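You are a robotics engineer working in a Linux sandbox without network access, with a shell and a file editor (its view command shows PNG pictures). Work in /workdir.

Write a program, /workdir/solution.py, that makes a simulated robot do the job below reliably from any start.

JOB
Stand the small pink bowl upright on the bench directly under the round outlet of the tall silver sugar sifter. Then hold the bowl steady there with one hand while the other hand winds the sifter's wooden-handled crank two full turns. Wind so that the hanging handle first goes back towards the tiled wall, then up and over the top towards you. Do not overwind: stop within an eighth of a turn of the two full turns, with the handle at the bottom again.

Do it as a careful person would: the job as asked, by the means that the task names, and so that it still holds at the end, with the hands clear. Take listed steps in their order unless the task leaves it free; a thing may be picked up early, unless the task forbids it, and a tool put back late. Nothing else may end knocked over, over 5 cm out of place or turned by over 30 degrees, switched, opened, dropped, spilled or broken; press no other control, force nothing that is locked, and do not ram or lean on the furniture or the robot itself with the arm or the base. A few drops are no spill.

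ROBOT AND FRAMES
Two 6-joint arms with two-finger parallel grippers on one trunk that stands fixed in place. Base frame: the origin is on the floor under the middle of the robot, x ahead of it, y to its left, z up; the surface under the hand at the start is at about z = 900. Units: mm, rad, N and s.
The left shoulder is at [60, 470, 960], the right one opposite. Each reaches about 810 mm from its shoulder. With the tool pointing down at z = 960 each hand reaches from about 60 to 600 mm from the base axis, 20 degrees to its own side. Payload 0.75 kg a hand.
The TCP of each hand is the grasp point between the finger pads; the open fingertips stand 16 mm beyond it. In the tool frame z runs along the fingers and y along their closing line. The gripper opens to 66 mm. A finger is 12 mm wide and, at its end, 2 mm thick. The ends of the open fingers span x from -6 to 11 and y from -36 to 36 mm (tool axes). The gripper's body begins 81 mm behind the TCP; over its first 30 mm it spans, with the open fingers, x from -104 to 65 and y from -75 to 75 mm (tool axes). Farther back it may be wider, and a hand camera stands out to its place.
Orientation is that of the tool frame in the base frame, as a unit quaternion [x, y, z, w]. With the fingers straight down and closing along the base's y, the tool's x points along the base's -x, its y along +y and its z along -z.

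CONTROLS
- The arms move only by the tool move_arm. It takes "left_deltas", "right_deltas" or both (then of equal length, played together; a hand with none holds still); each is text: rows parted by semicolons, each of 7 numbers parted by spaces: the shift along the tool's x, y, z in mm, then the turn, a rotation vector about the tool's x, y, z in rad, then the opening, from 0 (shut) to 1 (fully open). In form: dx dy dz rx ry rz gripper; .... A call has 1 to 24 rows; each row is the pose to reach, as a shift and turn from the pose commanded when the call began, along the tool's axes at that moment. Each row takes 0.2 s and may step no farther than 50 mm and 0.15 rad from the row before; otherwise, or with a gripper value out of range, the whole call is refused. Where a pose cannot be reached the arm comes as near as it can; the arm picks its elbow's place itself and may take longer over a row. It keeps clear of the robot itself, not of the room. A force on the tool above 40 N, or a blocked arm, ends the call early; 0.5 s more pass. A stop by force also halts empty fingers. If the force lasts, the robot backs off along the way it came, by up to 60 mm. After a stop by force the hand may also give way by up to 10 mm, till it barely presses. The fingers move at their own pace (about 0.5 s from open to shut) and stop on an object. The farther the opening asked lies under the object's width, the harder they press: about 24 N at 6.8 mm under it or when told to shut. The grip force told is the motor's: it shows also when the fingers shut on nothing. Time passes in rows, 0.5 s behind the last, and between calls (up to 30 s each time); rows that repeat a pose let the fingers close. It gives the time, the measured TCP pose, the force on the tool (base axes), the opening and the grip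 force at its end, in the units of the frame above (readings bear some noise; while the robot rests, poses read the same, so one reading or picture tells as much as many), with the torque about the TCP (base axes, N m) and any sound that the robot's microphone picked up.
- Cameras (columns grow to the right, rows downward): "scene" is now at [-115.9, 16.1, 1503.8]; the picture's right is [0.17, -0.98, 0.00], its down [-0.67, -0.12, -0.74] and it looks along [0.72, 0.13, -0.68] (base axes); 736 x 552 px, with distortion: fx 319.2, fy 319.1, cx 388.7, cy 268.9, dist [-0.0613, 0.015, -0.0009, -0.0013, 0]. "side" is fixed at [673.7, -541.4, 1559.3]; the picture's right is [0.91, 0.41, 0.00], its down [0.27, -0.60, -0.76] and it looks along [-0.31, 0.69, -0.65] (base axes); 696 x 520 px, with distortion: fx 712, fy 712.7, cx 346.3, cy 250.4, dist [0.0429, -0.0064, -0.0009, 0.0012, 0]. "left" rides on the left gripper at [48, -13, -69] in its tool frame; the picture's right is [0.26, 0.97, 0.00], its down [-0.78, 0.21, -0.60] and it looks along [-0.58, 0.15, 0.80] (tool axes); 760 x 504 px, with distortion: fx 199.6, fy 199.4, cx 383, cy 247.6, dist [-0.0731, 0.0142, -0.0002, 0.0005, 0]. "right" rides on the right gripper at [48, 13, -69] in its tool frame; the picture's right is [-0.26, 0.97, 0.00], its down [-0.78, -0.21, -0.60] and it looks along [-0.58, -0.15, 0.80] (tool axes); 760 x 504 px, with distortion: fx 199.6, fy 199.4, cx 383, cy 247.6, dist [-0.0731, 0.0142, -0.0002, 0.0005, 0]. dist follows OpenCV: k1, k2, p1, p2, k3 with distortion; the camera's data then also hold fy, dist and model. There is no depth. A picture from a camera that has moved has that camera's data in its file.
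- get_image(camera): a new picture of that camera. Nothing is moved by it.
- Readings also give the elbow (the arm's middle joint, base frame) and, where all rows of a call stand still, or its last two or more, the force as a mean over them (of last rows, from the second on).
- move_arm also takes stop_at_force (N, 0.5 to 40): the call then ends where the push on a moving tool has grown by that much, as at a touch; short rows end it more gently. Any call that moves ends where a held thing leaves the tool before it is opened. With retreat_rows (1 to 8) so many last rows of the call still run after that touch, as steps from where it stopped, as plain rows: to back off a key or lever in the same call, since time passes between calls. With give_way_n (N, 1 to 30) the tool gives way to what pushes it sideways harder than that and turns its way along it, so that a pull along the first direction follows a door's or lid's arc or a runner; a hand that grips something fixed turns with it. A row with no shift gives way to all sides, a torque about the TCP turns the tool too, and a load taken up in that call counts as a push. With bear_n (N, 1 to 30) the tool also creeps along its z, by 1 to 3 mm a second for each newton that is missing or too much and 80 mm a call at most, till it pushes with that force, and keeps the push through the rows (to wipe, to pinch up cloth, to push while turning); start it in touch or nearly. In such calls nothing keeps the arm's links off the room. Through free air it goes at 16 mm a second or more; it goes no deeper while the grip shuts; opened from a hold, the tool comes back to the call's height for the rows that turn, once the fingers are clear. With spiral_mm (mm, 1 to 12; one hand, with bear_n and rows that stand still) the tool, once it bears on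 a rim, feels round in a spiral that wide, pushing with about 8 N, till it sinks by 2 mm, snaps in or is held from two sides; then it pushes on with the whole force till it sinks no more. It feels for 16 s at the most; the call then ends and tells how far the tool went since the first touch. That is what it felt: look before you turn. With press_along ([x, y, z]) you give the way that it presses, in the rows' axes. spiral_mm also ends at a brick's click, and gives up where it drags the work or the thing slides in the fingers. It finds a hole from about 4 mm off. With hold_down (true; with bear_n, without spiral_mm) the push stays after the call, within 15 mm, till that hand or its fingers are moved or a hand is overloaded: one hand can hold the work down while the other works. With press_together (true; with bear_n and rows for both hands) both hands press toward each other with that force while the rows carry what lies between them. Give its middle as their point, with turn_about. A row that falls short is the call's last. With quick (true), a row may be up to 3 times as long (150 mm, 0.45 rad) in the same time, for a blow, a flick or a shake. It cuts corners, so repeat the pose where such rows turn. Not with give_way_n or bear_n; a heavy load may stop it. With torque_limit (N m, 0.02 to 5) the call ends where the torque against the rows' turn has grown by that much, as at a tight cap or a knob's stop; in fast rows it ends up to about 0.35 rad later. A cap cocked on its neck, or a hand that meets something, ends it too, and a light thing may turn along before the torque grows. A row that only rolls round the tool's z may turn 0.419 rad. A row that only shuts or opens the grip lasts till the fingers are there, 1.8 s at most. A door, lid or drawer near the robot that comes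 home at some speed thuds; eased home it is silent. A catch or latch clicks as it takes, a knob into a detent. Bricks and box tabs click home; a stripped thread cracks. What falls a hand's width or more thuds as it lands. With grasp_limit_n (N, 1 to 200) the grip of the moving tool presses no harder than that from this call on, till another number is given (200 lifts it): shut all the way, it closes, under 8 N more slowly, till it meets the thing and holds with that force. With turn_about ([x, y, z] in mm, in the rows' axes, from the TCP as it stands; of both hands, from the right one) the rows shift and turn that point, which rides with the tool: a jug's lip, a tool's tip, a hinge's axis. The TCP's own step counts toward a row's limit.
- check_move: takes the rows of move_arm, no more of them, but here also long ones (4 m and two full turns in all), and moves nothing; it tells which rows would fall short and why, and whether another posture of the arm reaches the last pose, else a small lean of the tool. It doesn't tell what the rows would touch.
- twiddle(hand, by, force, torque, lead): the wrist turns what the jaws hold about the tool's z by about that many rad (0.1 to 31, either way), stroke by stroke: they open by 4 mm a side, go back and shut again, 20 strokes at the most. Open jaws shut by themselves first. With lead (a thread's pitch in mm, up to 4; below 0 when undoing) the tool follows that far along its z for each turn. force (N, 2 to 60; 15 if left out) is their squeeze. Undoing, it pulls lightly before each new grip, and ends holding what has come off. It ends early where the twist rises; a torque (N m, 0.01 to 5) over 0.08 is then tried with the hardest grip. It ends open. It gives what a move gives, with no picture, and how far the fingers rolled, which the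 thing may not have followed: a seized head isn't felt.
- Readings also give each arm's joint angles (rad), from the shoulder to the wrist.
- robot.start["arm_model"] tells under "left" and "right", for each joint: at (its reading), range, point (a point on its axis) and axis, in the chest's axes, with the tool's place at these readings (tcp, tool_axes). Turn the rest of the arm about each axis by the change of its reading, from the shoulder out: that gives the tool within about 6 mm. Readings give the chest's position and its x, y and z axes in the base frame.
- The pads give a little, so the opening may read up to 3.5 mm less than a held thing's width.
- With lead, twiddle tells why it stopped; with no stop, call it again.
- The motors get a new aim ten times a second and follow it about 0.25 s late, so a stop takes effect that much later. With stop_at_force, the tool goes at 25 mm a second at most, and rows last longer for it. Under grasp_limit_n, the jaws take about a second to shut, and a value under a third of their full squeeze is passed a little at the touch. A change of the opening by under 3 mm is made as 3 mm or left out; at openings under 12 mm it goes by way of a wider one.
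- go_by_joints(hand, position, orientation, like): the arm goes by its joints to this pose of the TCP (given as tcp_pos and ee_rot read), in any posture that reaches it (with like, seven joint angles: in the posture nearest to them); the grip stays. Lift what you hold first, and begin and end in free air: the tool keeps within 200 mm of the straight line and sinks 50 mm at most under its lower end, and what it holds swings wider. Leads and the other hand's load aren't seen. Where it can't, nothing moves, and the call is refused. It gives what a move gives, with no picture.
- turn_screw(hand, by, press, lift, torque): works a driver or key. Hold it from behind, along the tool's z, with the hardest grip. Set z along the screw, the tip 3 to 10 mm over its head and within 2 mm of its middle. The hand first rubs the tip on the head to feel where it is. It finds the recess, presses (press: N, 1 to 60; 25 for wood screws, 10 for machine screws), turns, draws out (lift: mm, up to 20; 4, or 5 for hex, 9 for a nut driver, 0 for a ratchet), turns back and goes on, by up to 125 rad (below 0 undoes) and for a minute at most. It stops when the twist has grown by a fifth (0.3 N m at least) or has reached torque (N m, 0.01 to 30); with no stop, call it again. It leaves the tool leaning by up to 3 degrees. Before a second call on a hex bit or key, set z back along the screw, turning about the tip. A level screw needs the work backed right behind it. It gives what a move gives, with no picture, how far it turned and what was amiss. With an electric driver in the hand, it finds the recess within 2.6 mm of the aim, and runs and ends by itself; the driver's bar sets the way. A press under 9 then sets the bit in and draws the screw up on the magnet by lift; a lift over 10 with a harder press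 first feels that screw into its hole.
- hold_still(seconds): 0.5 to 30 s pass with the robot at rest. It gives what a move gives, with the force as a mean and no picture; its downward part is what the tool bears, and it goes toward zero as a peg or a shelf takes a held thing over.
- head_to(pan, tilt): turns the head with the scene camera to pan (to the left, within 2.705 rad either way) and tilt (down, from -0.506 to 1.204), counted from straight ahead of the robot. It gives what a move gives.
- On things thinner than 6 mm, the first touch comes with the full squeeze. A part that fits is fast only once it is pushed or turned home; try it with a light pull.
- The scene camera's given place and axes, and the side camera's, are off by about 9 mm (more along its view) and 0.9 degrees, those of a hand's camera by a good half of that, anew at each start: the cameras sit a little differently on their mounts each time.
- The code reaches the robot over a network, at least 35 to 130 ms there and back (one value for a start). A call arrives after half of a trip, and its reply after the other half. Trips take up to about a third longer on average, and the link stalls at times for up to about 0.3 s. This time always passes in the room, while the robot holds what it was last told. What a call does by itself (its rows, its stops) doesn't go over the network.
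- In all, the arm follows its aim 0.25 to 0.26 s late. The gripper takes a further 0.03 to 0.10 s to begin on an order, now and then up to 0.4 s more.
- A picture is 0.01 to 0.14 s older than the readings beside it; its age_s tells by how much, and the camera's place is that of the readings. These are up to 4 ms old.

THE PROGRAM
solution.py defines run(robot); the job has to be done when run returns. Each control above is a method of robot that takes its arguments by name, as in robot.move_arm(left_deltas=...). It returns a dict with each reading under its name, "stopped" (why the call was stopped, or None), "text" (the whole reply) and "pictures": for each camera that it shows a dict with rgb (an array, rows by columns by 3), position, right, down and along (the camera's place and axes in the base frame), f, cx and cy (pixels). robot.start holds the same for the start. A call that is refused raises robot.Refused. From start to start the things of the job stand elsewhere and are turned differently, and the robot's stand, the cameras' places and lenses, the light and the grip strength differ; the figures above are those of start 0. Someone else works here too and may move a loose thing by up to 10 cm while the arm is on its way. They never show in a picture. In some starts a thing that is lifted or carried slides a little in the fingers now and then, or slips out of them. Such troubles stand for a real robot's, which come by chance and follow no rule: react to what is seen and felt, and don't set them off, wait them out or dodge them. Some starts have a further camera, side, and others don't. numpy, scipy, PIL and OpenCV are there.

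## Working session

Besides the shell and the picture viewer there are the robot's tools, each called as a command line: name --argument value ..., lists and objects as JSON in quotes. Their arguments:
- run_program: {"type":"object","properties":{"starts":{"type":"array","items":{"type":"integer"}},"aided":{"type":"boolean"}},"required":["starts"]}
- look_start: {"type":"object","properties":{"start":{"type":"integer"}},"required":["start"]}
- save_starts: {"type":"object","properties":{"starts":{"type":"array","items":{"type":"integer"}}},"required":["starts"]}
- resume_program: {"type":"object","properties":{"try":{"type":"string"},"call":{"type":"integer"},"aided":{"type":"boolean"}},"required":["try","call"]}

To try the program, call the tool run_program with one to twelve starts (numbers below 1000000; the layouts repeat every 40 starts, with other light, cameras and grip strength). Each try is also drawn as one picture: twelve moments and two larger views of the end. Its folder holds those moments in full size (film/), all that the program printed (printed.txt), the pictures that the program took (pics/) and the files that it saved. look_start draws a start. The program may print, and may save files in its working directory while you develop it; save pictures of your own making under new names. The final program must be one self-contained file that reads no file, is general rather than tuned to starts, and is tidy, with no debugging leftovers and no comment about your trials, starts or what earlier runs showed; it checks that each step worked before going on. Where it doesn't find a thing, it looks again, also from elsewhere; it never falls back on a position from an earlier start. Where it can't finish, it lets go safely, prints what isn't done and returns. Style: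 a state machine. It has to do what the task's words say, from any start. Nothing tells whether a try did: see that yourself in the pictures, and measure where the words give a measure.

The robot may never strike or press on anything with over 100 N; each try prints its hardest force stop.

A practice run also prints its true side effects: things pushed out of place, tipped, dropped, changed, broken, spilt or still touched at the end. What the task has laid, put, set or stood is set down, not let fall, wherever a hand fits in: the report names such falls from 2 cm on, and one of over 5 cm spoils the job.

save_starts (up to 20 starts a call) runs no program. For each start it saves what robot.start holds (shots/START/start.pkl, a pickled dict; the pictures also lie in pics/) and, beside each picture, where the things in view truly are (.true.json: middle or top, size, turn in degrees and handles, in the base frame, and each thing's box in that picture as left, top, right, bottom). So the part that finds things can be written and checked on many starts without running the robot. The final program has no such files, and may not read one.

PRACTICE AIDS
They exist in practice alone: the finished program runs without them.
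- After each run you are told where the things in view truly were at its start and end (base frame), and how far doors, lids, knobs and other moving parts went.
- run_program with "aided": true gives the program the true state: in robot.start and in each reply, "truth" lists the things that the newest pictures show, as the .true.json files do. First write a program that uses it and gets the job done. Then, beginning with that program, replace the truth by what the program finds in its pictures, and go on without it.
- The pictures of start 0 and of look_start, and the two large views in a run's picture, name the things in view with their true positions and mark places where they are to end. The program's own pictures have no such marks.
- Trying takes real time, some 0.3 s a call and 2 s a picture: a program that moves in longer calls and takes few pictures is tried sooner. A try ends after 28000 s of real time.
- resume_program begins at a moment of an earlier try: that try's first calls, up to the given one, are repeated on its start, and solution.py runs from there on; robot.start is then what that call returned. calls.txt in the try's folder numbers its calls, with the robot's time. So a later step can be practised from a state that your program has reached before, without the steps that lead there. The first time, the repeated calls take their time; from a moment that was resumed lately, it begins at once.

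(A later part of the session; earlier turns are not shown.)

View /workdir/dev/m1.png

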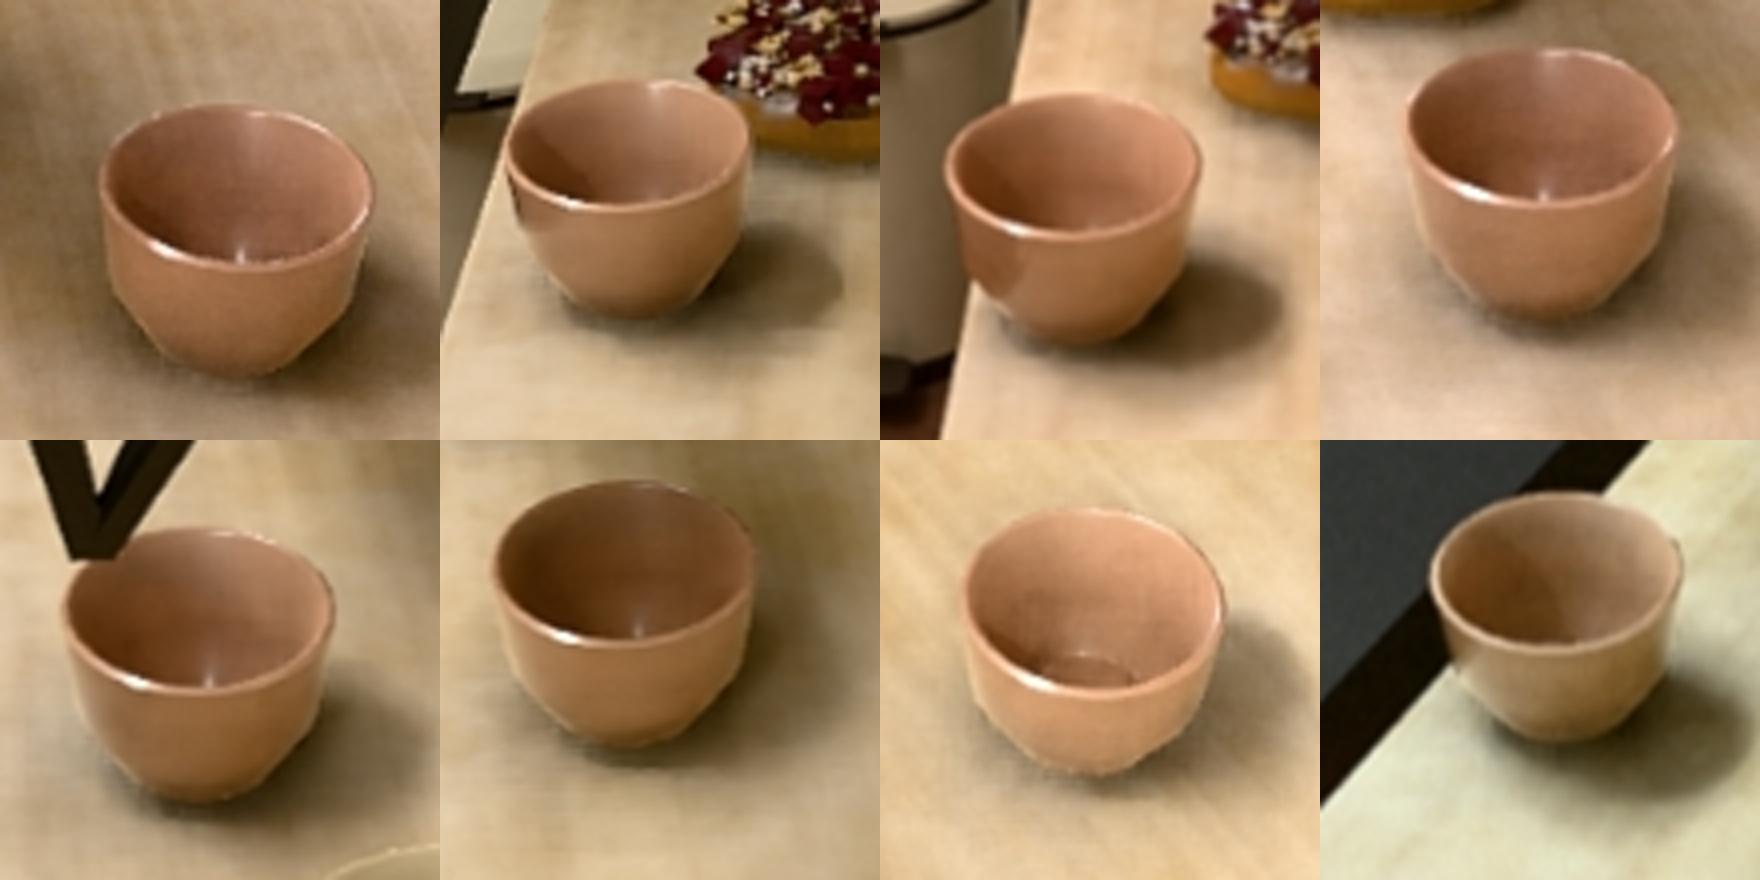

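```bash
cd /workdir; cat > dev/lib0.py <<'E'
import numpy as np, pickle, time, cv2
from scipy.spatial.transform import Rotation as Rot, Slerp
np.set_printoptions(precision=2, suppress=True, linewidth=200)
def frame(az, pitch, roll=0.0):
    """tool z at azimuth az, pitched down by pitch; roll 0: tool x points down/back, y to the left"""
    az,pitch,roll=np.radians([az,pitch,roll])
    z=np.array([np.cos(az)*np.cos(pitch),np.sin(az)*np.cos(pitch),-np.sin(pitch)])
    y=np.array([-np.sin(az),np.cos(az),0]); x=np.cross(y,z)
    return Rot.from_matrix(np.c_[x,y,z])*Rot.from_rotvec([0,0,roll])
class Bot:
    def __init__(s,robot):
        s.r=robot; s.last=robot.start; s.log=[]; s.n=0
        s.cmd={h:s.pose(h) for h in('left','right')}; s.grip={h:1.0 for h in('left','right')}
    def pose(s,h): return np.array(s.last[h+'_tcp_pos']),Rot.from_quat(s.last[h+'_ee_rot'])
    def rec(s,r,tag):
        if 'left_tcp_pos' in r: s.last=r
        s.log.append((tag,{k:v for k,v in r.items() if k!='pictures'},{h:(c[0],c[1].as_quat()) for h,c in s.cmd.items()}))
        pickle.dump(s.log,open('log.pkl','wb'))
        return r
    def show(s,h,tag=''):
        p,R=s.pose(h); c,C=s.cmd[h]
        print(tag,h,'t',s.last['time_s'],'p',p,'err',p-c,'rot',np.degrees((R*C.inv()).as_rotvec()),'F',s.last[h+'_force'],'gap',s.last[h+'_finger_gap'],'q',s.last[h+'_joint angles'],s.last['stopped'] or '')
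    def crank(s):
        for t in s.last.get('truth',[]) if isinstance(s.last.get('truth'),list) else s.last.get('truth',{}).get('things',[]):
            if t['name']=='sugar sifter crank': return t
    def go(s,h,p,R,**k):
        r=s.r.go_by_joints(hand=h,position=[float(a) for a in p],orientation=[float(a) for a in R.as_quat()],**k)
        s.cmd[h]=(np.array(p,float),R); s.rec(r,'go'); s.show(h,'go'); return r
    def rows(s,h,poses):
        c,C=s.cmd[h]
        return '; '.join(' '.join('%.4f'%v for v in [*C.inv().apply(p-c),*(C.inv()*R).as_rotvec(),g]) for p,R,g in poses)
    def path(s,h,poses,**k):
        for i in range(0,len(poses),24):
            ch=poses[i:i+24]
            r=s.r.move_arm(**{h+'_deltas':s.rows(h,ch)},**k)
            s.cmd[h]=(np.array(ch[-1][0],float),ch[-1][1]); s.grip[h]=ch[-1][2]; s.rec(r,'move'); s.show(h,'mv')
            if r['stopped']: print(r['text']); break
        return r
    def line(s,h,p,R=None,g=None,step=25,**k):
        c,C=s.cmd[h]; R=C if R is None else R; g=s.grip[h] if g is None else g; p=np.array(p,float)
        n=int(max(1,np.ceil(np.linalg.norm(p-c)/step),np.ceil((C.inv()*R).magnitude()/0.12)))
        sl=Slerp([0,1],Rot.concatenate([C,R]))
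        return s.path(h,[(c+(p-c)*i/n,sl(i/n),g) for i in range(1,n+1)],**k)
    def pic(s,cam,name):
        r=s.rec(s.r.get_image(camera=cam),'pic '+name); p=r['pictures'][cam]
        pickle.dump((dict(p),{k:v for k,v in r.items() if k!='pictures'}),open(f'{name}_{cam}.pkl','wb'))
        cv2.imwrite(f'{name}_{cam}.png',np.asarray(p['rgb'])[:,:,::-1]); return p
def things(r):
    t=r['truth']; t=t['things'] if isinstance(t,dict) else t
    return {a['name']:a for a in t}
E
cat > dev/e1.py <<'E'
def run(robot):
    b=Bot(robot); print(robot.start['truth'])
    S=np.array(things(robot.start)['sugar sifter stand']['top'])
    t=time.time(); r=b.line('left',b.cmd['left'][0]+[0,100,0]); print(time.time()-t, r['text'], list(r), list(r['pictures']))
    print(robot.check_move(left_deltas='0 0 0 0 0 0 1; -700 0 0 0 0 0 1')['text'])
    r=b.go('left',[330,260,1120],frame(-35,45)); print(r['text'])
    b.go('right',[330,-280,1120],frame(35,45))
    r=b.rec(robot.head_to(pan=0.0,tilt=0.65),'head'); print(r['text'],list(r['pictures']))
    b.pic('scene','a'); b.pic('left','a'); b.pic('right','a')
    H=S+[0,-98,115]
    R=frame(35,10,-90); print(R.as_matrix())
    z=R.as_matrix()[:,2]
    b.go('right',H-z*120+[0,0,30],R)
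    b.pic('right','b'); b.pic('side','b')
    b.line('right',H-z*50); b.pic('right','c'); b.pic('side','c')
    b.line('right',H,step=10); b.pic('right','d'); b.pic('side','d'); print(b.crank())
    b.line('right',H,g=0.0,grasp_limit_n=8); b.pic('right','e'); b.pic('side','e'); print(b.crank())
    def at(a): 
        a=np.radians(a); return S+[85*np.sin(a),-98,200-85*np.cos(a)]
    for a0 in (0,30,60):
        b.path('right',[(at(a),R,0) for a in range(a0+5,a0+31,5)]); b.pic('right','f%d'%a0); print(b.crank())
    b.pic('side','f')
    b.line('right',at(90),g=1); b.line('right',at(90)-z*70); b.pic('right','g'); print(b.crank())
    b.rec(robot.hold_still(seconds=3),'h'); b.pic('side','g'); print(b.crank())
E
cat dev/lib0.py dev/e1.py > solution.py
```

```text
(no output)
```

run_program --starts '[5]' --aided true

```text
start 5: the program ran to its end; ended at 33 s after 32 calls; force stops 0; side effects: none; picture: runs/003_start5/film.png
truly, at the start (base frame, mm): small bowl middle [491.0, 74.0, 928.0], turned -132.0 degrees; sugar sifter stand top [590.0, 20.0, 900.0], turned 180.0 degrees; sugar sifter crank middle [590.0, -65.0, 1033.0], turned to 0.0 degrees (shut 0.0, open 360.0); plum pastry middle [369.0, 210.0, 915.0]; egg wash bowl middle [390.0, -200.0, 920.0], turned 180.0 degrees; chilled pie in its tin middle [512.0, -200.0, 915.0], turned 180.0 degrees; poppy seed mill crank middle [590.0, 345.0, 1033.0], turned to 0.0 degrees (shut 0.0, open 360.0)
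truly, at the end (base frame, mm): small bowl middle [491.0, 74.0, 928.0], turned -132.0 degrees; sugar sifter stand top [590.0, 20.0, 900.0], turned 180.0 degrees; sugar sifter crank middle [650.0, -65.0, 1070.0], turned to 63.3 degrees (shut 0.0, open 360.0); plum pastry middle [369.0, 210.0, 915.0]; glazing brush middle [685.0, -210.0, 906.0], turned -90.0 degrees; chilled pie in its tin middle [512.0, -200.0, 915.0], turned 180.0 degrees; poppy seed mill crank middle [590.0, 345.0, 1033.0], turned to 0.0 degrees (shut 0.0, open 360.0); egg wash bowl middle [390.0, -200.0, 920.0], turned 180.0 degrees; poppy seed tin lid middle [390.0, 570.0, 1010.0], turned -90.0 degrees; poppy seed tin middle [390.0, 570.0, 950.0], turned -90.0 degrees; small steel bowl middle [590.0, 430.0, 930.0], turned 180.0 degrees; rolling pin middle [530.0, -500.0, 928.0], turned -90.0 degrees; dough ball middle [710.0, -500.0, 920.0]; baking tray middle [740.0, -500.0, 908.0], turned -90.0 degrees
truly, parts that move: sugar sifter crank turns from 0 (shut) to 360 (open) degrees: 0 at the start, -0.3 to 63.3 on the way, 63.3 at the end; poppy seed mill crank turns from 0 (shut) to 360 (open) degrees: 0 at the start, 0 to 0 on the way, 0 at the end; nozzle drawer slides from 0 (shut) to 370 (open) mm: 0 at the start, 0 to 0 on the way, 0 at the end
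'handles': [[590.0, -78.0, 1015.0]], 'moves': 'turns', 'axis': [0.0, -1.0, 0.0], 'pivot': [590.0, -33.0, 1100.0], 'now': 0.0, 'shut_open': [0.0, 360.0]}
mv right t 19.0 p [ 590.7  -77.6 1016.3] err [0.7 0.4 1.3] rot [ 0.15 -0.45 -0.19] F [3.1, 3.4, 5.6] gap 25.1 q [0.649, 0.513, 0.0, 1.553, 0.126, -0.333, -1.686] 
{'name': 'sugar sifter crank', 'centre': [590.0, -65.0, 1033.0], 'handles': [[590.0, -78.0, 1015.0]], 'moves': 'turns', 'axis': [0.0, -1.0, 0.0], 'pivot': [590.0, -33.0, 1100.0], 'now': -0.2, 'shut_open': [0.0, 360.0]}
mv right t 21.2 p [ 626.4  -75.4 1016.4] err [-6.1   2.6  -9.99] rot [-0.19  1.14  0.3 ] F [-19.5, -11.9, 0.3] gap 19.1 q [0.606, 0.602, 0.0, 1.379, -0.052, -0.216, -1.513] 
{'name': 'sugar sifter crank', 'centre': [605.0, -65.0, 1035.0], 'handles': [[609.0, -78.0, 1017.0]], 'moves': 'turns', 'axis': [0.0, -1.0, 0.0], 'pivot': [590.0, -33.0, 1100.0], 'now': 13.1, 'shut_open': [0.0, 360.0]}
mv right t 23.4 p [ 660.2  -75.6 1028.2] err [ -3.41   2.4  -29.3 ] rot [-0.58  2.88  0.09] F [-13.4, -16.3, -0.1] gap 18.1 q [0.569, 0.682, 0.0, 1.171, -0.639, -0.075, -0.923] 
{'name': 'sugar sifter crank', 'centre': [628.0, -65.0, 1045.0], 'handles': [[639.0, -78.0, 1030.0]], 'moves': 'turns', 'axis': [0.0, -1.0, 0.0], 'pivot': [590.0, -33.0, 1100.0], 'now': 35.1, 'shut_open': [0.0, 360.0]}
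mv right t 25.8 p [ 680.   -79.8 1060.6] err [  5.   -1.8 -39.4] rot [-0.81  3.7  -0.34] F [-13.6, -1.4, -5.7] gap 19.4 q [0.545, 0.714, 0.0, 0.993, -2.578, -0.119, 1.019] 
{'name': 'sugar sifter crank', 'centre': [650.0, -65.0, 1070.0], 'handles': [[666.0, -78.0, 1062.0]], 'moves': 'turns', 'axis': [0.0, -1.0, 0.0], 'pivot': [590.0, -33.0, 1100.0], 'now': 63.3, 'shut_open': [0.0, 360.0]}
mv right t 27.1 p [ 680.3  -78.8 1066.1] err [  5.3  -0.8 -33.9] rot [-1.58  2.38 -0.11] F [-5.0, 0.3, -4.2] gap 66.0 q [0.546, 0.714, 0.0, 0.981, -2.608, -0.119, 1.026] 
mv right t 28.6 p [ 625.3 -113.6 1081.4] err [  6.77   3.94 -30.76] rot [-2.33  2.16  0.21] F [13.5, 12.7, -7.8] gap 66.0 q [0.543, 0.45, 0.0, 1.381, -1.11, -0.073, -0.489] 
{'name': 'sugar sifter crank', 'centre': [650.0, -65.0, 1070.0], 'handles': [[666.0, -78.0, 1062.0]], 'moves': 'turns', 'axis': [0.0, -1.0, 0.0], 'pivot': [590.0, -33.0, 1100.0], 'now': 63.3, 'shut_open': [0.0, 360.0]}
{'name': 'sugar sifter crank', 'centre': [650.0, -65.0, 1070.0], 'handles': [[666.0, -78.0, 1062.0]], 'moves': 'turns', 'axis': [0.0, -1.0, 0.0], 'pivot': [590.0, -33.0, 1100.0], 'now': 63.3, 'shut_open': [0.0, 360.0]}
```

```bash
cd /workdir; ls runs/003_start5 runs/003_start5/pics; head -c 7000 runs/003_start5/printed.txt; cat runs/003_start5/calls.txt | cut -c1-150 | head -20
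```

```text
runs/003_start5:
a_left.pkl
a_left.png
a_right.pkl
a_right.png
a_scene.pkl
a_scene.png
b_right.pkl
b_right.png
b_side.pkl
b_side.png
c_right.pkl
c_right.png
c_side.pkl
c_side.png
calls.txt
d_right.pkl
d_right.png
d_side.pkl
d_side.png
e_right.pkl
e_right.png
e_side.pkl
e_side.png
f0_right.pkl
f0_right.png
f30_right.pkl
f30_right.png
f60_right.pkl
f60_right.png
f_side.pkl
f_side.png
film
film.png
g_right.pkl
g_right.png
g_side.pkl
g_side.png
log.pkl
pics
printed.txt
solution.py

runs/003_start5/pics:
000_left.json
000_left.png
000_right.json
000_right.png
000_scene.json
000_scene.png
000_side.json
000_side.png
007_scene.json
007_scene.png
008_left.json
008_left.png
009_right.json
009_right.png
011_right.json
011_right.png
012_side.json
012_side.png
014_right.json
014_right.png
015_side.json
015_side.png
018_right.json
018_right.png
019_side.json
019_side.png
022_right.json
022_right.png
023_side.json
023_side.png
025_right.json
025_right.png
027_right.json
027_right.png
030_right.json
030_right.png
031_side.json
031_side.png
034_right.json
034_right.png
037_side.json
037_side.png
[{'name': 'small bowl', 'centre': [491.0, 74.0, 928.0], 'size': [84.0, 84.0, 56.0], 'yaw': -132.0, 'tilt': 0, 'foot_top_z': [900.0, 956.0]}, {'name': 'sugar sifter stand', 'top': [590.0, 20.0, 900.0], 'size': [140.0, 140.0], 'yaw': 180.0}, {'name': 'sugar sifter crank', 'centre': [590.0, -65.0, 1033.0], 'handles': [[590.0, -78.0, 1015.0]], 'moves': 'turns', 'axis': [0.0, -1.0, 0.0], 'pivot': [590.0, -33.0, 1100.0], 'now': 0.0, 'shut_open': [0.0, 360.0]}, {'name': 'plum pastry', 'centre': [369.0, 210.0, 915.0], 'corners': [[393.0, 168.0, 909.0], [395.0, 250.0, 922.0], [349.0, 248.0, 927.0], [325.0, 187.0, 931.0]], 'top_z': 934.0}, {'name': 'egg wash bowl', 'centre': [390.0, -200.0, 920.0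], 'size': [100.0, 100.0, 41.0], 'yaw': 180.0, 'tilt': 0, 'foot_top_z': [900.0, 941.0]}, {'name': 'chilled pie in its tin', 'centre': [512.0, -200.0, 915.0], 'size': [110.0, 110.0, 30.0], 'yaw': 180.0, 'tilt': 0, 'foot_top_z': [900.0, 930.0]}, {'name': 'poppy seed mill crank', 'centre': [590.0, 345.0, 1033.0], 'handles': [[590.0, 332.0, 1015.0]], 'moves': 'turns', 'axis': [0.0, -1.0, 0.0], 'pivot': [590.0, 377.0, 1100.0], 'now': 0.0, 'shut_open': [0.0, 360.0]}]
mv left t 1.4 p [ 263.   222.5 1117.7] err [ 1.1 -2.7 -2.1] rot [0.57 0.57 0.  ] F [8.2, -10.4, 9.1] gap 66.0 q [0.883, -0.099, 0.0, 1.492, 0.0, 1.773, 0.881] 
2.098893642425537 time_s: 1.4
left_tcp_pos: [263.0, 222.5, 1117.7]
left_ee_rot: [0.001, 1.0, 0.01, -0.008]
left_force: [8.2, -10.4, 9.1]
left_ft_torque: [0.26, 0.31, 0.02]
left_finger_gap: 66.0
left_gripper_force: 0.0
left_joint angles: [0.883, -0.099, 0.0, 1.492, 0.0, 1.773, 0.881]
left_elbow: [79.0, 447.1, 1263.8]
right_tcp_pos: [265.2, -118.2, 1119.5]
right_ee_rot: [0.0, 1.0, -0.005, -0.003]
right_force: [-4.1, -5.2, -4.9]
right_ft_torque: [0.19, -0.24, -0.07]
right_finger_gap: 66.0
right_gripper_force: 0.0
right_joint angles: [1.042, 0.208, 0.0, 1.1, 0.002, 1.848, 1.042]
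right_elbow: [121.1, -365.9, 1241.1]
left joints allow a turn about the tool's z of: [3.84, -2.094]
chest position: [0.1, -0.0, 960.0]
chest axes: [[1.0, 0.0, 0.0], [0.0, 1.0, 0.0], [0.0, 0.0, 1.0]]
head pan, tilt: [0.105, 0.784] ['stopped', 'text', 'time_s', 'left_tcp_pos', 'left_ee_rot', 'left_force', 'left_ft_torque', 'left_finger_gap', 'left_gripper_force', 'left_joint angles', 'left_elbow', 'right_tcp_pos', 'right_ee_rot', 'right_force', 'right_ft_torque', 'right_finger_gap', 'right_gripper_force', 'right_joint angles', 'right_elbow', "left joints allow a turn about the tool's z of", 'chest position', 'chest axes', 'head pan, tilt', 'truth', 'pictures'] []
left hand would fall short: row 2 (row 2: joint 5 at its end (1 is at the shoulder); short by 483.0 mm and 0.0 rad; no clear posture reaches the last pose from here)
go left t 3.5 p [ 331.   257.7 1112.5] err [ 1.  -2.3 -7.5] rot [0.99 1.67 0.17] F [7.2, -8.2, 7.0] gap 66.0 q [0.7, -0.501, 0.0, 2.051, -0.082, 0.845, 0.124] 
time_s: 3.5
left_tcp_pos: [331.0, 257.7, 1112.5]
left_ee_rot: [0.278, 0.888, -0.111, 0.35]
left_force: [7.2, -8.2, 7.0]
left_ft_torque: [0.17, 0.41, 0.06]
left_finger_gap: 66.0
left_gripper_force: 0.0
left_joint angles: [0.7, -0.501, 0.0, 2.051, -0.082, 0.845, 0.124]
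left_elbow: [-9.9, 529.0, 1251.9]
right_tcp_pos: [265.2, -118.2, 1119.5]
right_ee_rot: [0.0, 1.0, -0.005, -0.003]
right_force: [-3.0, -4.8, -4.5]
right_ft_torque: [0.18, -0.2, -0.04]
right_finger_gap: 66.0
right_gripper_force: 0.1
right_joint angles: [1.042, 0.208, 0.0, 1.1, 0.002, 1.848, 1.042]
right_elbow: [121.1, -365.9, 1241.1]
chest position: [0.1, -0.0, 960.0]
chest axes: [[1.0, 0.0, 0.0], [0.0, 1.0, 0.0], [0.0, 0.0, 1.0]]
head pan, tilt: [0.105, 0.784]
go right t 5.4 p [ 331.3 -277.7 1112.7] err [ 1.3  2.3 -7.3] rot [-0.95  1.48  0.22] F [8.0, 8.5, 7.3] gap 66.0 q [0.618, -0.545, 0.0, 2.08, -0.002, 0.85, 0.003] 
time_s: 6.6
left_tcp_pos: [331.2, 257.9, 1112.3]
left_ee_rot: [0.278, 0.887, -0.111, 0.351]
left_force: [6.5, -7.6, 7.1]
left_ft_torque: [0.19, 0.42, 0.06]
left_finger_gap: 66.0
left_gripper_force: 0.0
left_joint angles: [0.7, -0.501, 0.0, 2.053, -0.082, 0.841, 0.122]
left_elbow: [-9.9, 529.0, 1251.9]
right_tcp_pos: [331.5, -277.7, 1112.7]
right_ee_rot: [-0.281, 0.886, 0.112, 0.352]
right_force: [8.6, 7.2, 8.6]
right_ft_torque: [-0.2, 0.42, -0.02]
right_finger_gap: 66.0
right_gripper_force: 0.1
right_joint angles: [0.618, -0.545, 0.0, 2.08, -0.002, 0.848, 0.003]
right_elbow: [-25.0, -530.0, 1248.1]
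chest position: [0.1, -0.0, 960.0]
chest axes: [[1.0, 0.0, 0.0], [0.0, 1.0, 0.0], [0.0, 0.0, 1.0]]
head pan, tilt: [0.002, 0.651] []
[[ 0.57 -0.14  0.81]
 [-0.82 -0.1   0.56]
 [-0.   -0.98 -0.17]]
go right t 9.2 p [ 491.5 -148.6 1055.8] err [ -1.7   -2.82 -10.04] rot [-1.1   1.21 -0.23] F [-9.8, -10.6, -0.5] gap 66.0 q [0.66, 0.093, 0.0, 2.03, 0.154, -0.354, -1.709] 
mv right t 11.0 p [ 545.1 -106.4 1012.8] err [ -4.56  -0.16 -10.88] rot [-0.96  1.25  0.09] F [-11.9, -7.0, 2.3] gap 66.0 q [0.658, 0.36, 0.0, 1.801, 0.117, -0.389, -1.674] 
mv right t 12.9 p [ 586.7  -78.5 1004.9] err [ -3.3  -0.5 -10.1] rot [-0.61  0.88  0.09] F [-14.8, -10.9, 0.5] gap 66.0 q [0.651, 0.515, 0.0, 1.573, 0.119, -0.325, -1.677] 
{'name': 'sugar sifter crank', 'centre': [590.0, -65.0, 1033.0], 'handles': [[590.0, -78.0, 1015.0]], 'moves': 'turns', 'axis': [0.0, -1.0, 0.0], 'pivot': [590.0, -33.0, 1100.0], 'now': 0.0, 'shut_open': [0.0, 360.0]}
mv right t 19.0 p [ 590.7  -77.6 1016.3] err [0.7 0.4 1.3] rot [ 0.15 -0.45 -0.19] F [3.1, 3.4, 5.6] gap 25.1 q [0.649, 0.513, 0.0, 1.553, 0.126, -0.333, -1.686] 
{'name': 'sugar sifter crank', 'centre': [590.0, -65.0, 1033.0], 'handles': [[590.0, -78.0, 1015.0]], 'moves': 'turns', 'axis': [0.0, -1.0, 0.0], 'pivot': [590.0, -33.0, 1100.0], 'now': -0.2, 'shut_open': [0.0, 360.0]}
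mv right t 21.2 p [ 626.4  -75.4 1016.4] err [-6.1   2.6  -9.99] rot [-0.19  1.14  0.3 ] F [-19.5, -11.9, 0.3] gap 19.1 q [0.606, 0.602, 0.0, 1.379, -0.052, -0.216, -1.513] 
{'name': 'sugar sifter crank', 'centre': [605.0, -65.0, 1035.0], 'handles': [[609.0, -78.0, 1017.0]], 'moves': 'turns', 'axis': [0.0, -1.0, 0.0], 'pivot': [590.0, -33.0, 1100.0], 'now': 13.1, 'shut_open': [0.0, 360.0]}
mv right t 23.4 p [ 660.2  -75.6 1028.2] err [ -3.41   2.4  -29.3 ] rot [-0.58  2.88  0.09] F [-13.4, -16.3, -0.1] gap 18.1 q [0.569, 0.682, 0.0, 1.171, -0.639, -0.075, -0.923] 
{'name': 'sugar sifter crank', 'centre': [628.0, -65.0, 1045.0], 'handles': [[639.0, -78.0, 1030.0]], 'moves': 'turns', 'axis': [0.0, -1.0, 0.0], 'pivot': [590.0, -33.0, 1100.0], 'now': 35.1, 'shut_open': [0.0, 360.0]}
mv right t 25.8 p [ 680.   -79.8 1060.6] err [  5.   -1.8 -39.4] rot [-0.81  3.7  -0.34] F [-13.6, -1.4, -5.7] gap 19.4 q [0.545, 0.714, 0.0, 0.993, -2.578, -0.119, 1.019] 
{'name': 'sugar sifter crank', 'centre': [650.0, -65.0, 1070.0], 'handles': [[666.0, -78.0, 1062.0]], 'moves': 'turns', 'axis': [0.0, -1.0, 0.0], 'pivot': [590.0, -33.0, 1100.0], 'now': 63.3, 'shut_open': [0.0, 360.0]}
mv right t 27.1 p [ 680.3  -78.8 1066.1] err [  5.3  -0.8 -33.9] rot [-1.58  2.38 -0.11] F [-5.0, 0.31 1.4 s move_arm
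2 1.6 s check_move
3 3.5 s go_by_joints
4 5.4 s go_by_joints
5 6.6 s head_to
6 6.8 s get_image
7 6.9 s get_image
8 7.0 s get_image
9 9.2 s go_by_joints
10 9.4 s get_image
11 9.5 s get_image
12 11.0 s move_arm
13 11.1 s get_image
14 11.2 s get_image
15 12.9 s move_arm
16 13.0 s get_image
17 13.2 s get_image
18 19.0 s move_arm
19 19.1 s get_image
20 19.3 s get_image
```

View /workdir/runs/003_start5/film.png

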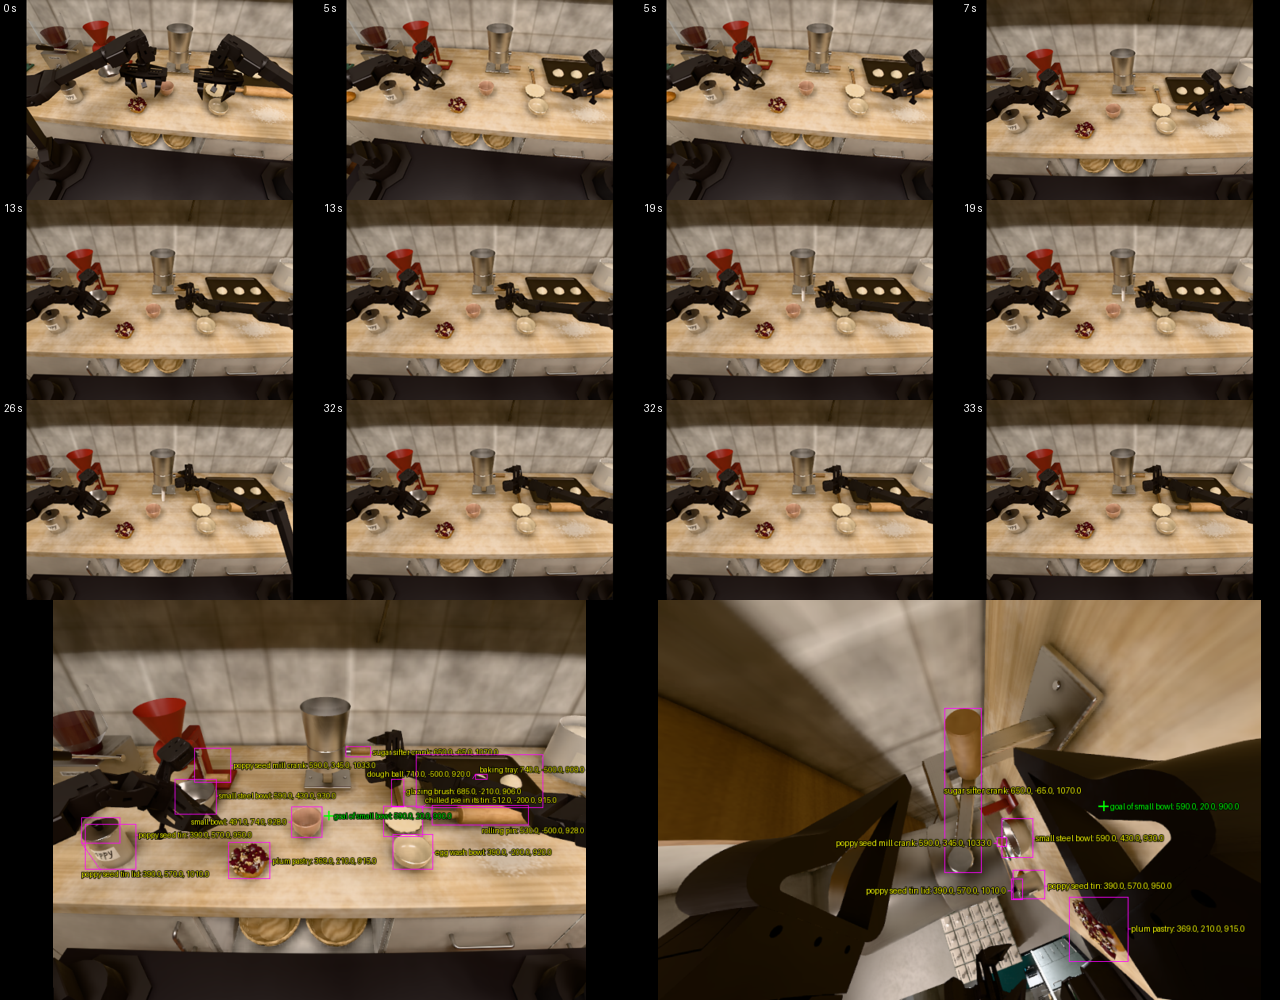

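```bash
cd /workdir; cat > dev/tile.py <<'E'
import sys, cv2, numpy as np, os
out=sys.argv[1]; n=int(sys.argv[2]); w=int(sys.argv[3]); ims=[]
for f in sys.argv[4:]:
    im=cv2.imread(f); h=int(w*0.72); s=min(w/im.shape[1],h/im.shape[0])
    im=cv2.resize(im,None,fx=s,fy=s,interpolation=cv2.INTER_AREA if s<1 else cv2.INTER_CUBIC); o=np.zeros((h,w,3),np.uint8); o[:im.shape[0],:im.shape[1]]=im[:h,:w]
    cv2.putText(o,f.replace('runs/','')[-44:],(5,16),0,0.5,(0,255,0),1); ims.append(o)
while len(ims)%n: ims.append(ims[0]*0)
cv2.imwrite(out,np.vstack([np.hstack(ims[i:i+n]) for i in range(0,len(ims),n)]))
E
cd runs/003_start5; python3 ../../dev/tile.py ../../dev/m1.png 3 660 a_scene.png a_left.png a_right.png c_right.png d_right.png e_right.png e_side.png f60_right.png f_side.png
```

```text
(no output)
```

View /workdir/dev/m1.png

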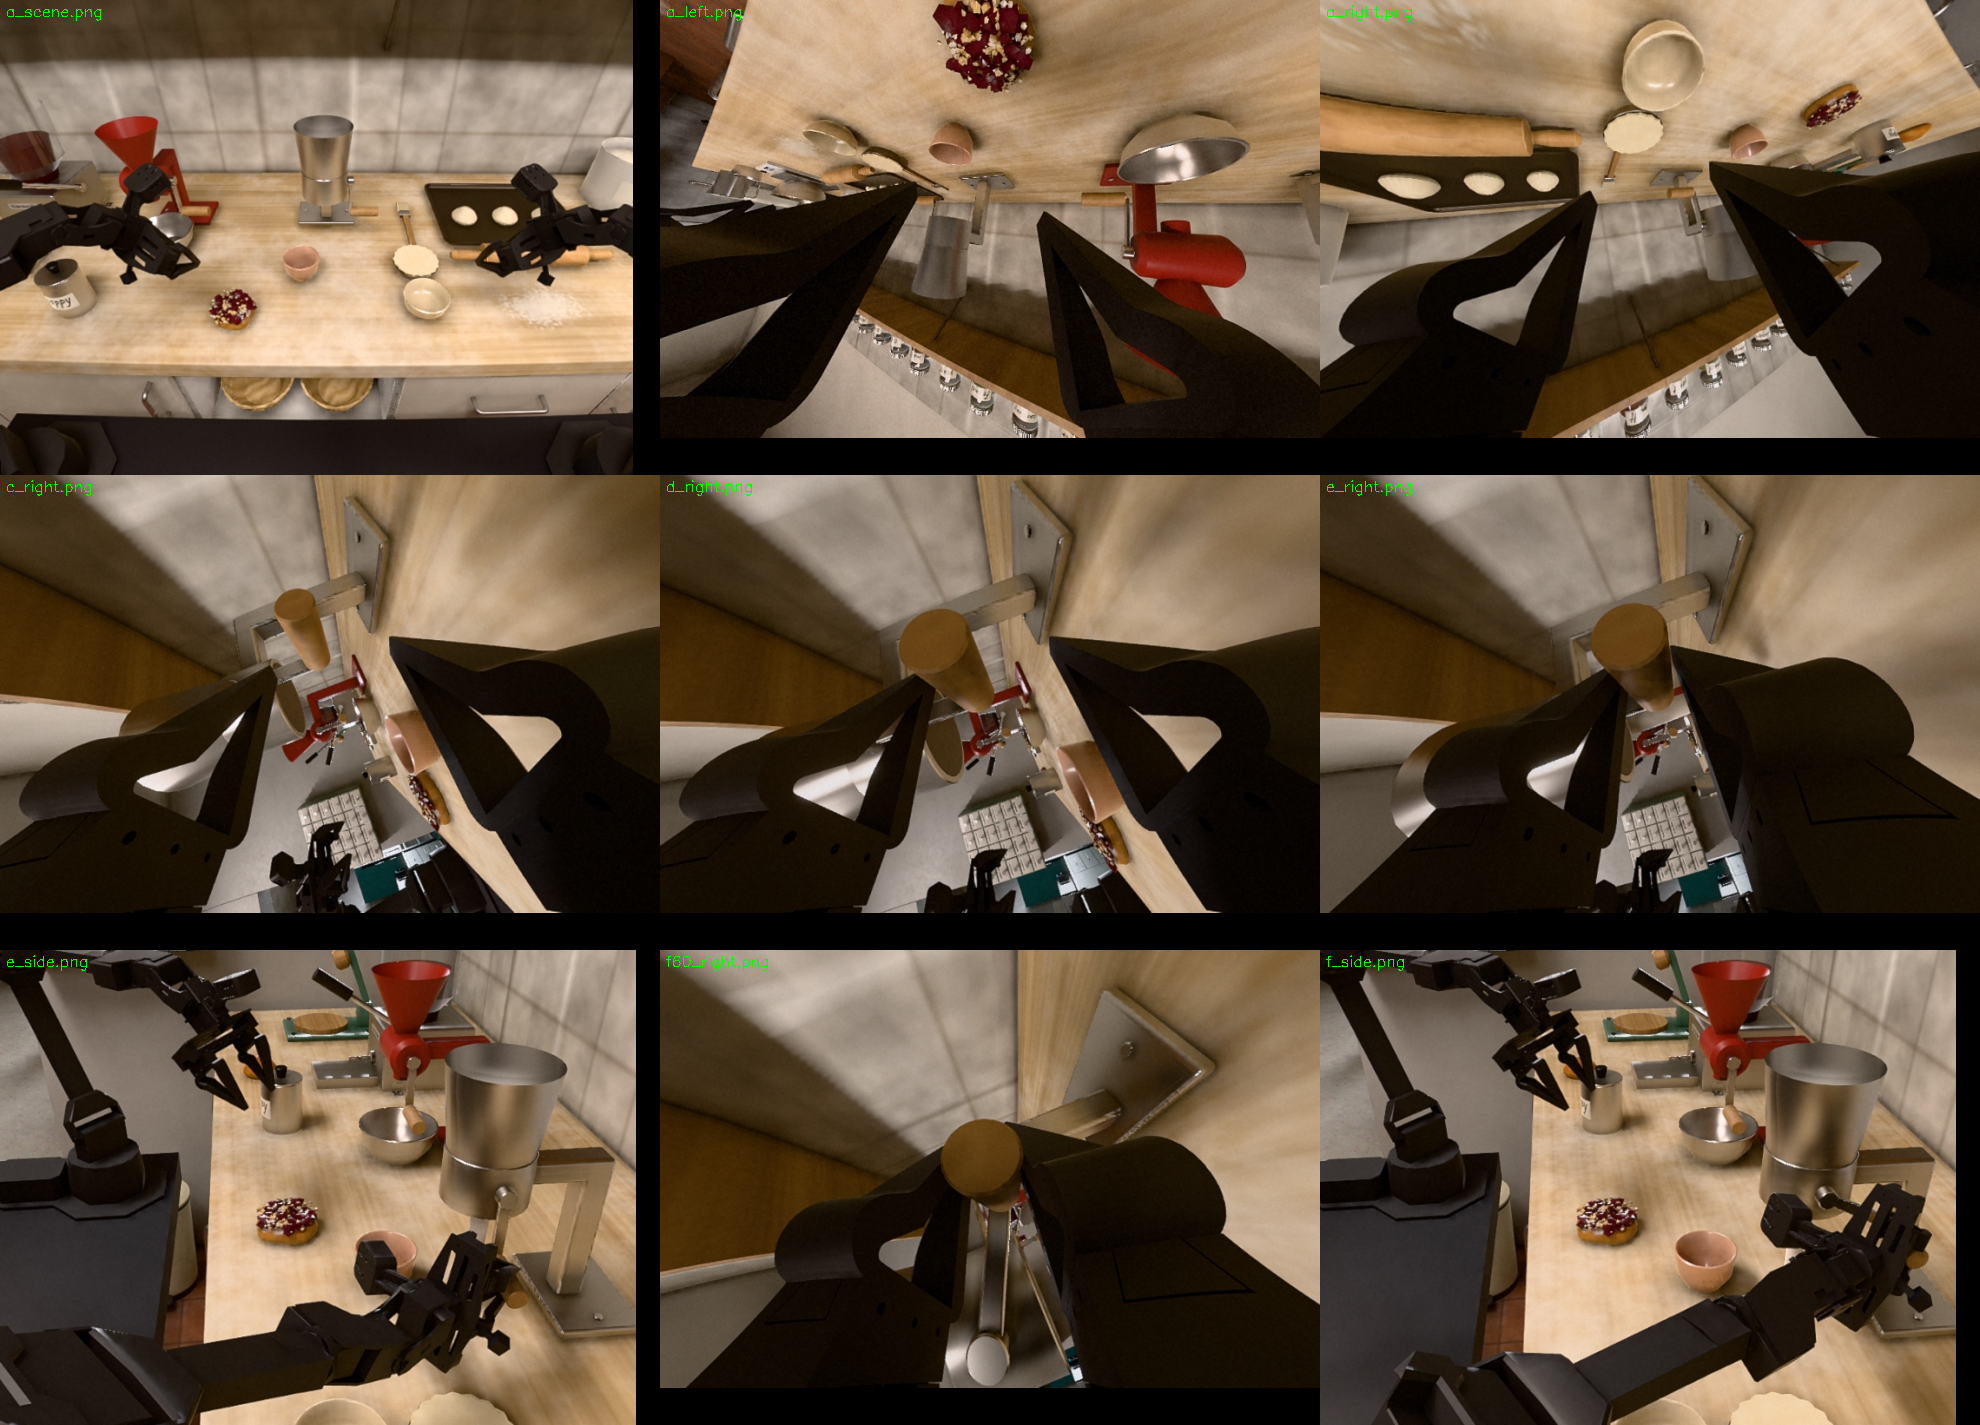

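```bash
cd /workdir; cat >> dev/lib0.py <<'E'
SH={'left':np.array([60,470,960.]),'right':np.array([60,-470,960.])}
def radial(h,p,roll,dp=0):
    d=np.array(p)-SH[h]
    return frame(np.degrees(np.arctan2(d[1],d[0])),-np.degrees(np.arctan2(d[2],np.hypot(d[0],d[1])))+dp,roll)
E
cat > dev/e2.py <<'E'
def run(robot):
    b=Bot(robot)
    S=np.array(things(robot.start)['sugar sifter stand']['top'])
    b.go('left',[330,260,1120],frame(-35,45))
    b.go('right',[330,-280,1120],frame(35,45))
    b.rec(robot.head_to(pan=0.0,tilt=0.65),'head')
    def at(a,y=-98,r=85,dz=0): 
        a=np.radians(a); return S+[r*np.sin(a),y,200-r*np.cos(a)+dz]
    def P(p,g,dp=8): return (p,radial('right',p,90,dp),g)
    b.go('right',*P(at(0,-190,dz=40),1)[:2])
    print('free circle')
    for a0 in range(0,390,30):
        b.path('right',[P(at(a,-190,dz=40),1) for a in range(a0+10,a0+31,10)])
    print('reach')
    u=np.array([np.cos(0.42),np.sin(0.42),0.25]); u/=np.linalg.norm(u)
    for d in (700,740,770,785,795,800,803,805,807,812,820,800,780,740):
        p=SH['right']+u*d; b.line('right',p,radial('right',p,90)); print(d,np.linalg.norm(b.pose('right')[0]-SH['right']), b.last['text'].split('\n')[0:1], [l for l in b.last['text'].split('\n') if 'short' in l or 'reach' in l])
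        if d==805: b.pic('side','reach'); b.pic('right','reach')
    H=at(0,dz=16); R=P(H,1)[1]; z=R.as_matrix()[:,2]
    b.line('right',H-z*110+[0,0,40],R); b.go('right',H-z*90,R); b.pic('right','b'); b.pic('side','b')
    b.line('right',H-z*45); b.pic('right','c')
    b.line('right',H,step=10); b.pic('right','d'); b.pic('side','d'); print(b.crank())
    b.line('right',H,g=0.0,grasp_limit_n=15); b.pic('right','e'); b.pic('side','e'); print(b.crank())
    for a0 in range(0,390,30):
        b.path('right',[P(at(a,dz=16),0) for a in range(a0+10,a0+31,10)]); b.pic('right','f%d'%a0); print(a0+30,b.crank()['now'])
    b.line('right',b.cmd['right'][0],g=1); b.line('right',b.cmd['right'][0]-z*70); b.pic('right','g'); print(b.crank())
E
cat dev/lib0.py dev/e2.py > solution.py
```

```text
(no output)
```

run_program --starts '[5]' --aided true

```text
start 5: the program ran to its end; ended at 69 s after 74 calls; force stops 4, the hardest at 40 N; side effects: sifter crank is still touched; picture: runs/004_start5/film.png
truly, at the start (base frame, mm): small bowl middle [491.0, 74.0, 928.0], turned -132.0 degrees; sugar sifter stand top [590.0, 20.0, 900.0], turned 180.0 degrees; sugar sifter crank middle [590.0, -65.0, 1033.0], turned to 0.0 degrees (shut 0.0, open 360.0); plum pastry middle [369.0, 210.0, 915.0]; egg wash bowl middle [390.0, -200.0, 920.0], turned 180.0 degrees; chilled pie in its tin middle [512.0, -200.0, 915.0], turned 180.0 degrees; poppy seed mill crank middle [590.0, 345.0, 1033.0], turned to 0.0 degrees (shut 0.0, open 360.0)
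truly, at the end (base frame, mm): small bowl middle [491.0, 74.0, 928.0], turned -132.0 degrees; sugar sifter stand top [590.0, 20.0, 900.0], turned 180.0 degrees; sugar sifter crank middle [619.0, -65.0, 1040.0], turned to 25.4 degrees (shut 0.0, open 360.0); glazing brush middle [685.0, -210.0, 906.0], turned -90.0 degrees; chilled pie in its tin middle [512.0, -200.0, 915.0], turned 180.0 degrees; plum pastry middle [369.0, 210.0, 915.0]; egg wash bowl middle [390.0, -200.0, 920.0], turned 180.0 degrees; poppy seed mill crank middle [590.0, 345.0, 1033.0], turned to 0.0 degrees (shut 0.0, open 360.0); dough ball middle [710.0, -380.0, 919.0]; poppy seed tin lid middle [390.0, 570.0, 1010.0], turned -90.0 degrees; poppy seed tin middle [390.0, 570.0, 950.0], turned -90.0 degrees; small steel bowl middle [590.0, 430.0, 930.0], turned 180.0 degrees; rolling pin middle [530.0, -500.0, 928.0], turned -90.0 degrees; dough ball middle [710.0, -500.0, 920.0]; baking tray middle [740.0, -500.0, 908.0], turned -90.0 degrees
truly, parts that move: sugar sifter crank turns from 0 (shut) to 360 (open) degrees: 0 at the start, -13.4 to 80.7 on the way, 25.4 at the end; poppy seed mill crank turns from 0 (shut) to 360 (open) degrees: 0 at the start, 0 to 0 on the way, 0 at the end; nozzle drawer slides from 0 (shut) to 370 (open) mm: 0 at the start, 0 to 0 on the way, 0 at the end
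 1.614, -0.01, -0.517, 1.613] 
270 -12.8
mv right t 61.6 p [ 587.1  -83.5 1016.8] err [ 70.71  -5.5  -56.7 ] rot [-1.82  5.47 -4.36] F [-4.0, 1.6, 35.6] gap 20.1 q [0.632, 0.527, 0.0, 1.618, -0.005, -0.525, 1.609] 
300 -13.4
mv right t 62.9 p [ 595.9  -83.7 1016.1] err [ 48.4   -5.7  -26.29] rot [ 0.75  2.8  -3.03] F [18.0, 12.1, 1.6] gap 19.6 q [0.625, 0.55, 0.0, 1.585, -0.003, -0.525, 1.613] stopped in row 3 (right hand): the force on the tool passed its limit at 40 N (the readings are from after the stop); the commanded pose is now the measured one
time_s: 62.9
left_tcp_pos: [331.5, 258.5, 1111.5]
left_ee_rot: [0.28, 0.886, -0.111, 0.352]
left_force: [0.3, 0.1, -2.4]
left_ft_torque: [-0.17, -0.28, -0.05]
left_finger_gap: 66.0
left_gripper_force: 0.0
left_joint angles: [0.695, -0.503, 0.0, 2.056, -0.077, 0.836, 0.112]
left_elbow: [-10.9, 529.0, 1251.9]
right_tcp_pos: [595.9, -83.7, 1016.1]
right_ee_rot: [0.341, 0.635, 0.623, 0.303]
right_force: [18.0, 12.1, 1.6]
right_ft_torque: [-0.25, 0.41, -0.05]
right_finger_gap: 19.6
right_gripper_force: 12.1
right_joint angles: [0.625, 0.55, 0.0, 1.585, -0.003, -0.525, 1.613]
right_elbow: [229.0, -348.9, 1184.9]
right joints allow a turn about the tool's z of: [1.396, -4.538]
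chest position: [0.2, -0.0, 960.0]
chest axes: [[1.0, 0.0, 0.0], [0.0, 1.0, 0.0], [0.0, 0.0, 1.0]]
head pan, tilt: [0.0, 0.649]
stops so far: 4, the hardest at 40 N
stopped in row 3 (right hand): the force on the tool passed its limit at 40 N (the readings are from after the stop); the commanded pose is now the measured one
330 -6.3
mv right t 64.8 p [ 628.7  -83.8 1017.3] err [ 38.7  -5.8 -13.7] rot [ 0.9   2.11 -2.48] F [-19.4, -12.5, 4.3] gap 18.7 q [0.597, 0.623, 0.0, 1.438, 0.0, -0.438, 1.604] 
360 13.4
mv right t 66.6 p [ 669.7  -81.9 1026.7] err [ 37.2   -3.9  -15.69] rot [ 1.1   1.86 -2.26] F [-20.3, -12.0, 4.5] gap 15.2 q [0.569, 0.728, 0.0, 1.218, 0.019, -0.335, 1.587] 
390 32.1
mv right t 68.0 p [ 674.1  -87.2 1017.1] err [ 41.6   -9.2  -25.29] rot [ 0.5   3.   -2.96] F [-11.3, -6.4, 4.4] gap 65.6 q [0.56, 0.738, 0.0, 1.216, 0.026, -0.325, 1.58] 
mv right t 69.3 p [ 619.9 -121.8 1004.9] err [ 43.65  -2.2  -39.75] rot [-0.2   3.92 -2.77] F [16.1, 11.6, -3.2] gap 65.9 q [0.557, 0.553, 0.0, 1.592, 0.002, -0.494, 1.604] 
{'name': 'sugar sifter crank', 'centre': [619.0, -65.0, 1040.0], 'handles': [[626.0, -78.0, 1023.0]], 'moves': 'turns', 'axis': [0.0, -1.0, 0.0], 'pivot': [590.0, -33.0, 1100.0], 'now': 25.4, 'shut_open': [0.0, 360.0]}
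```

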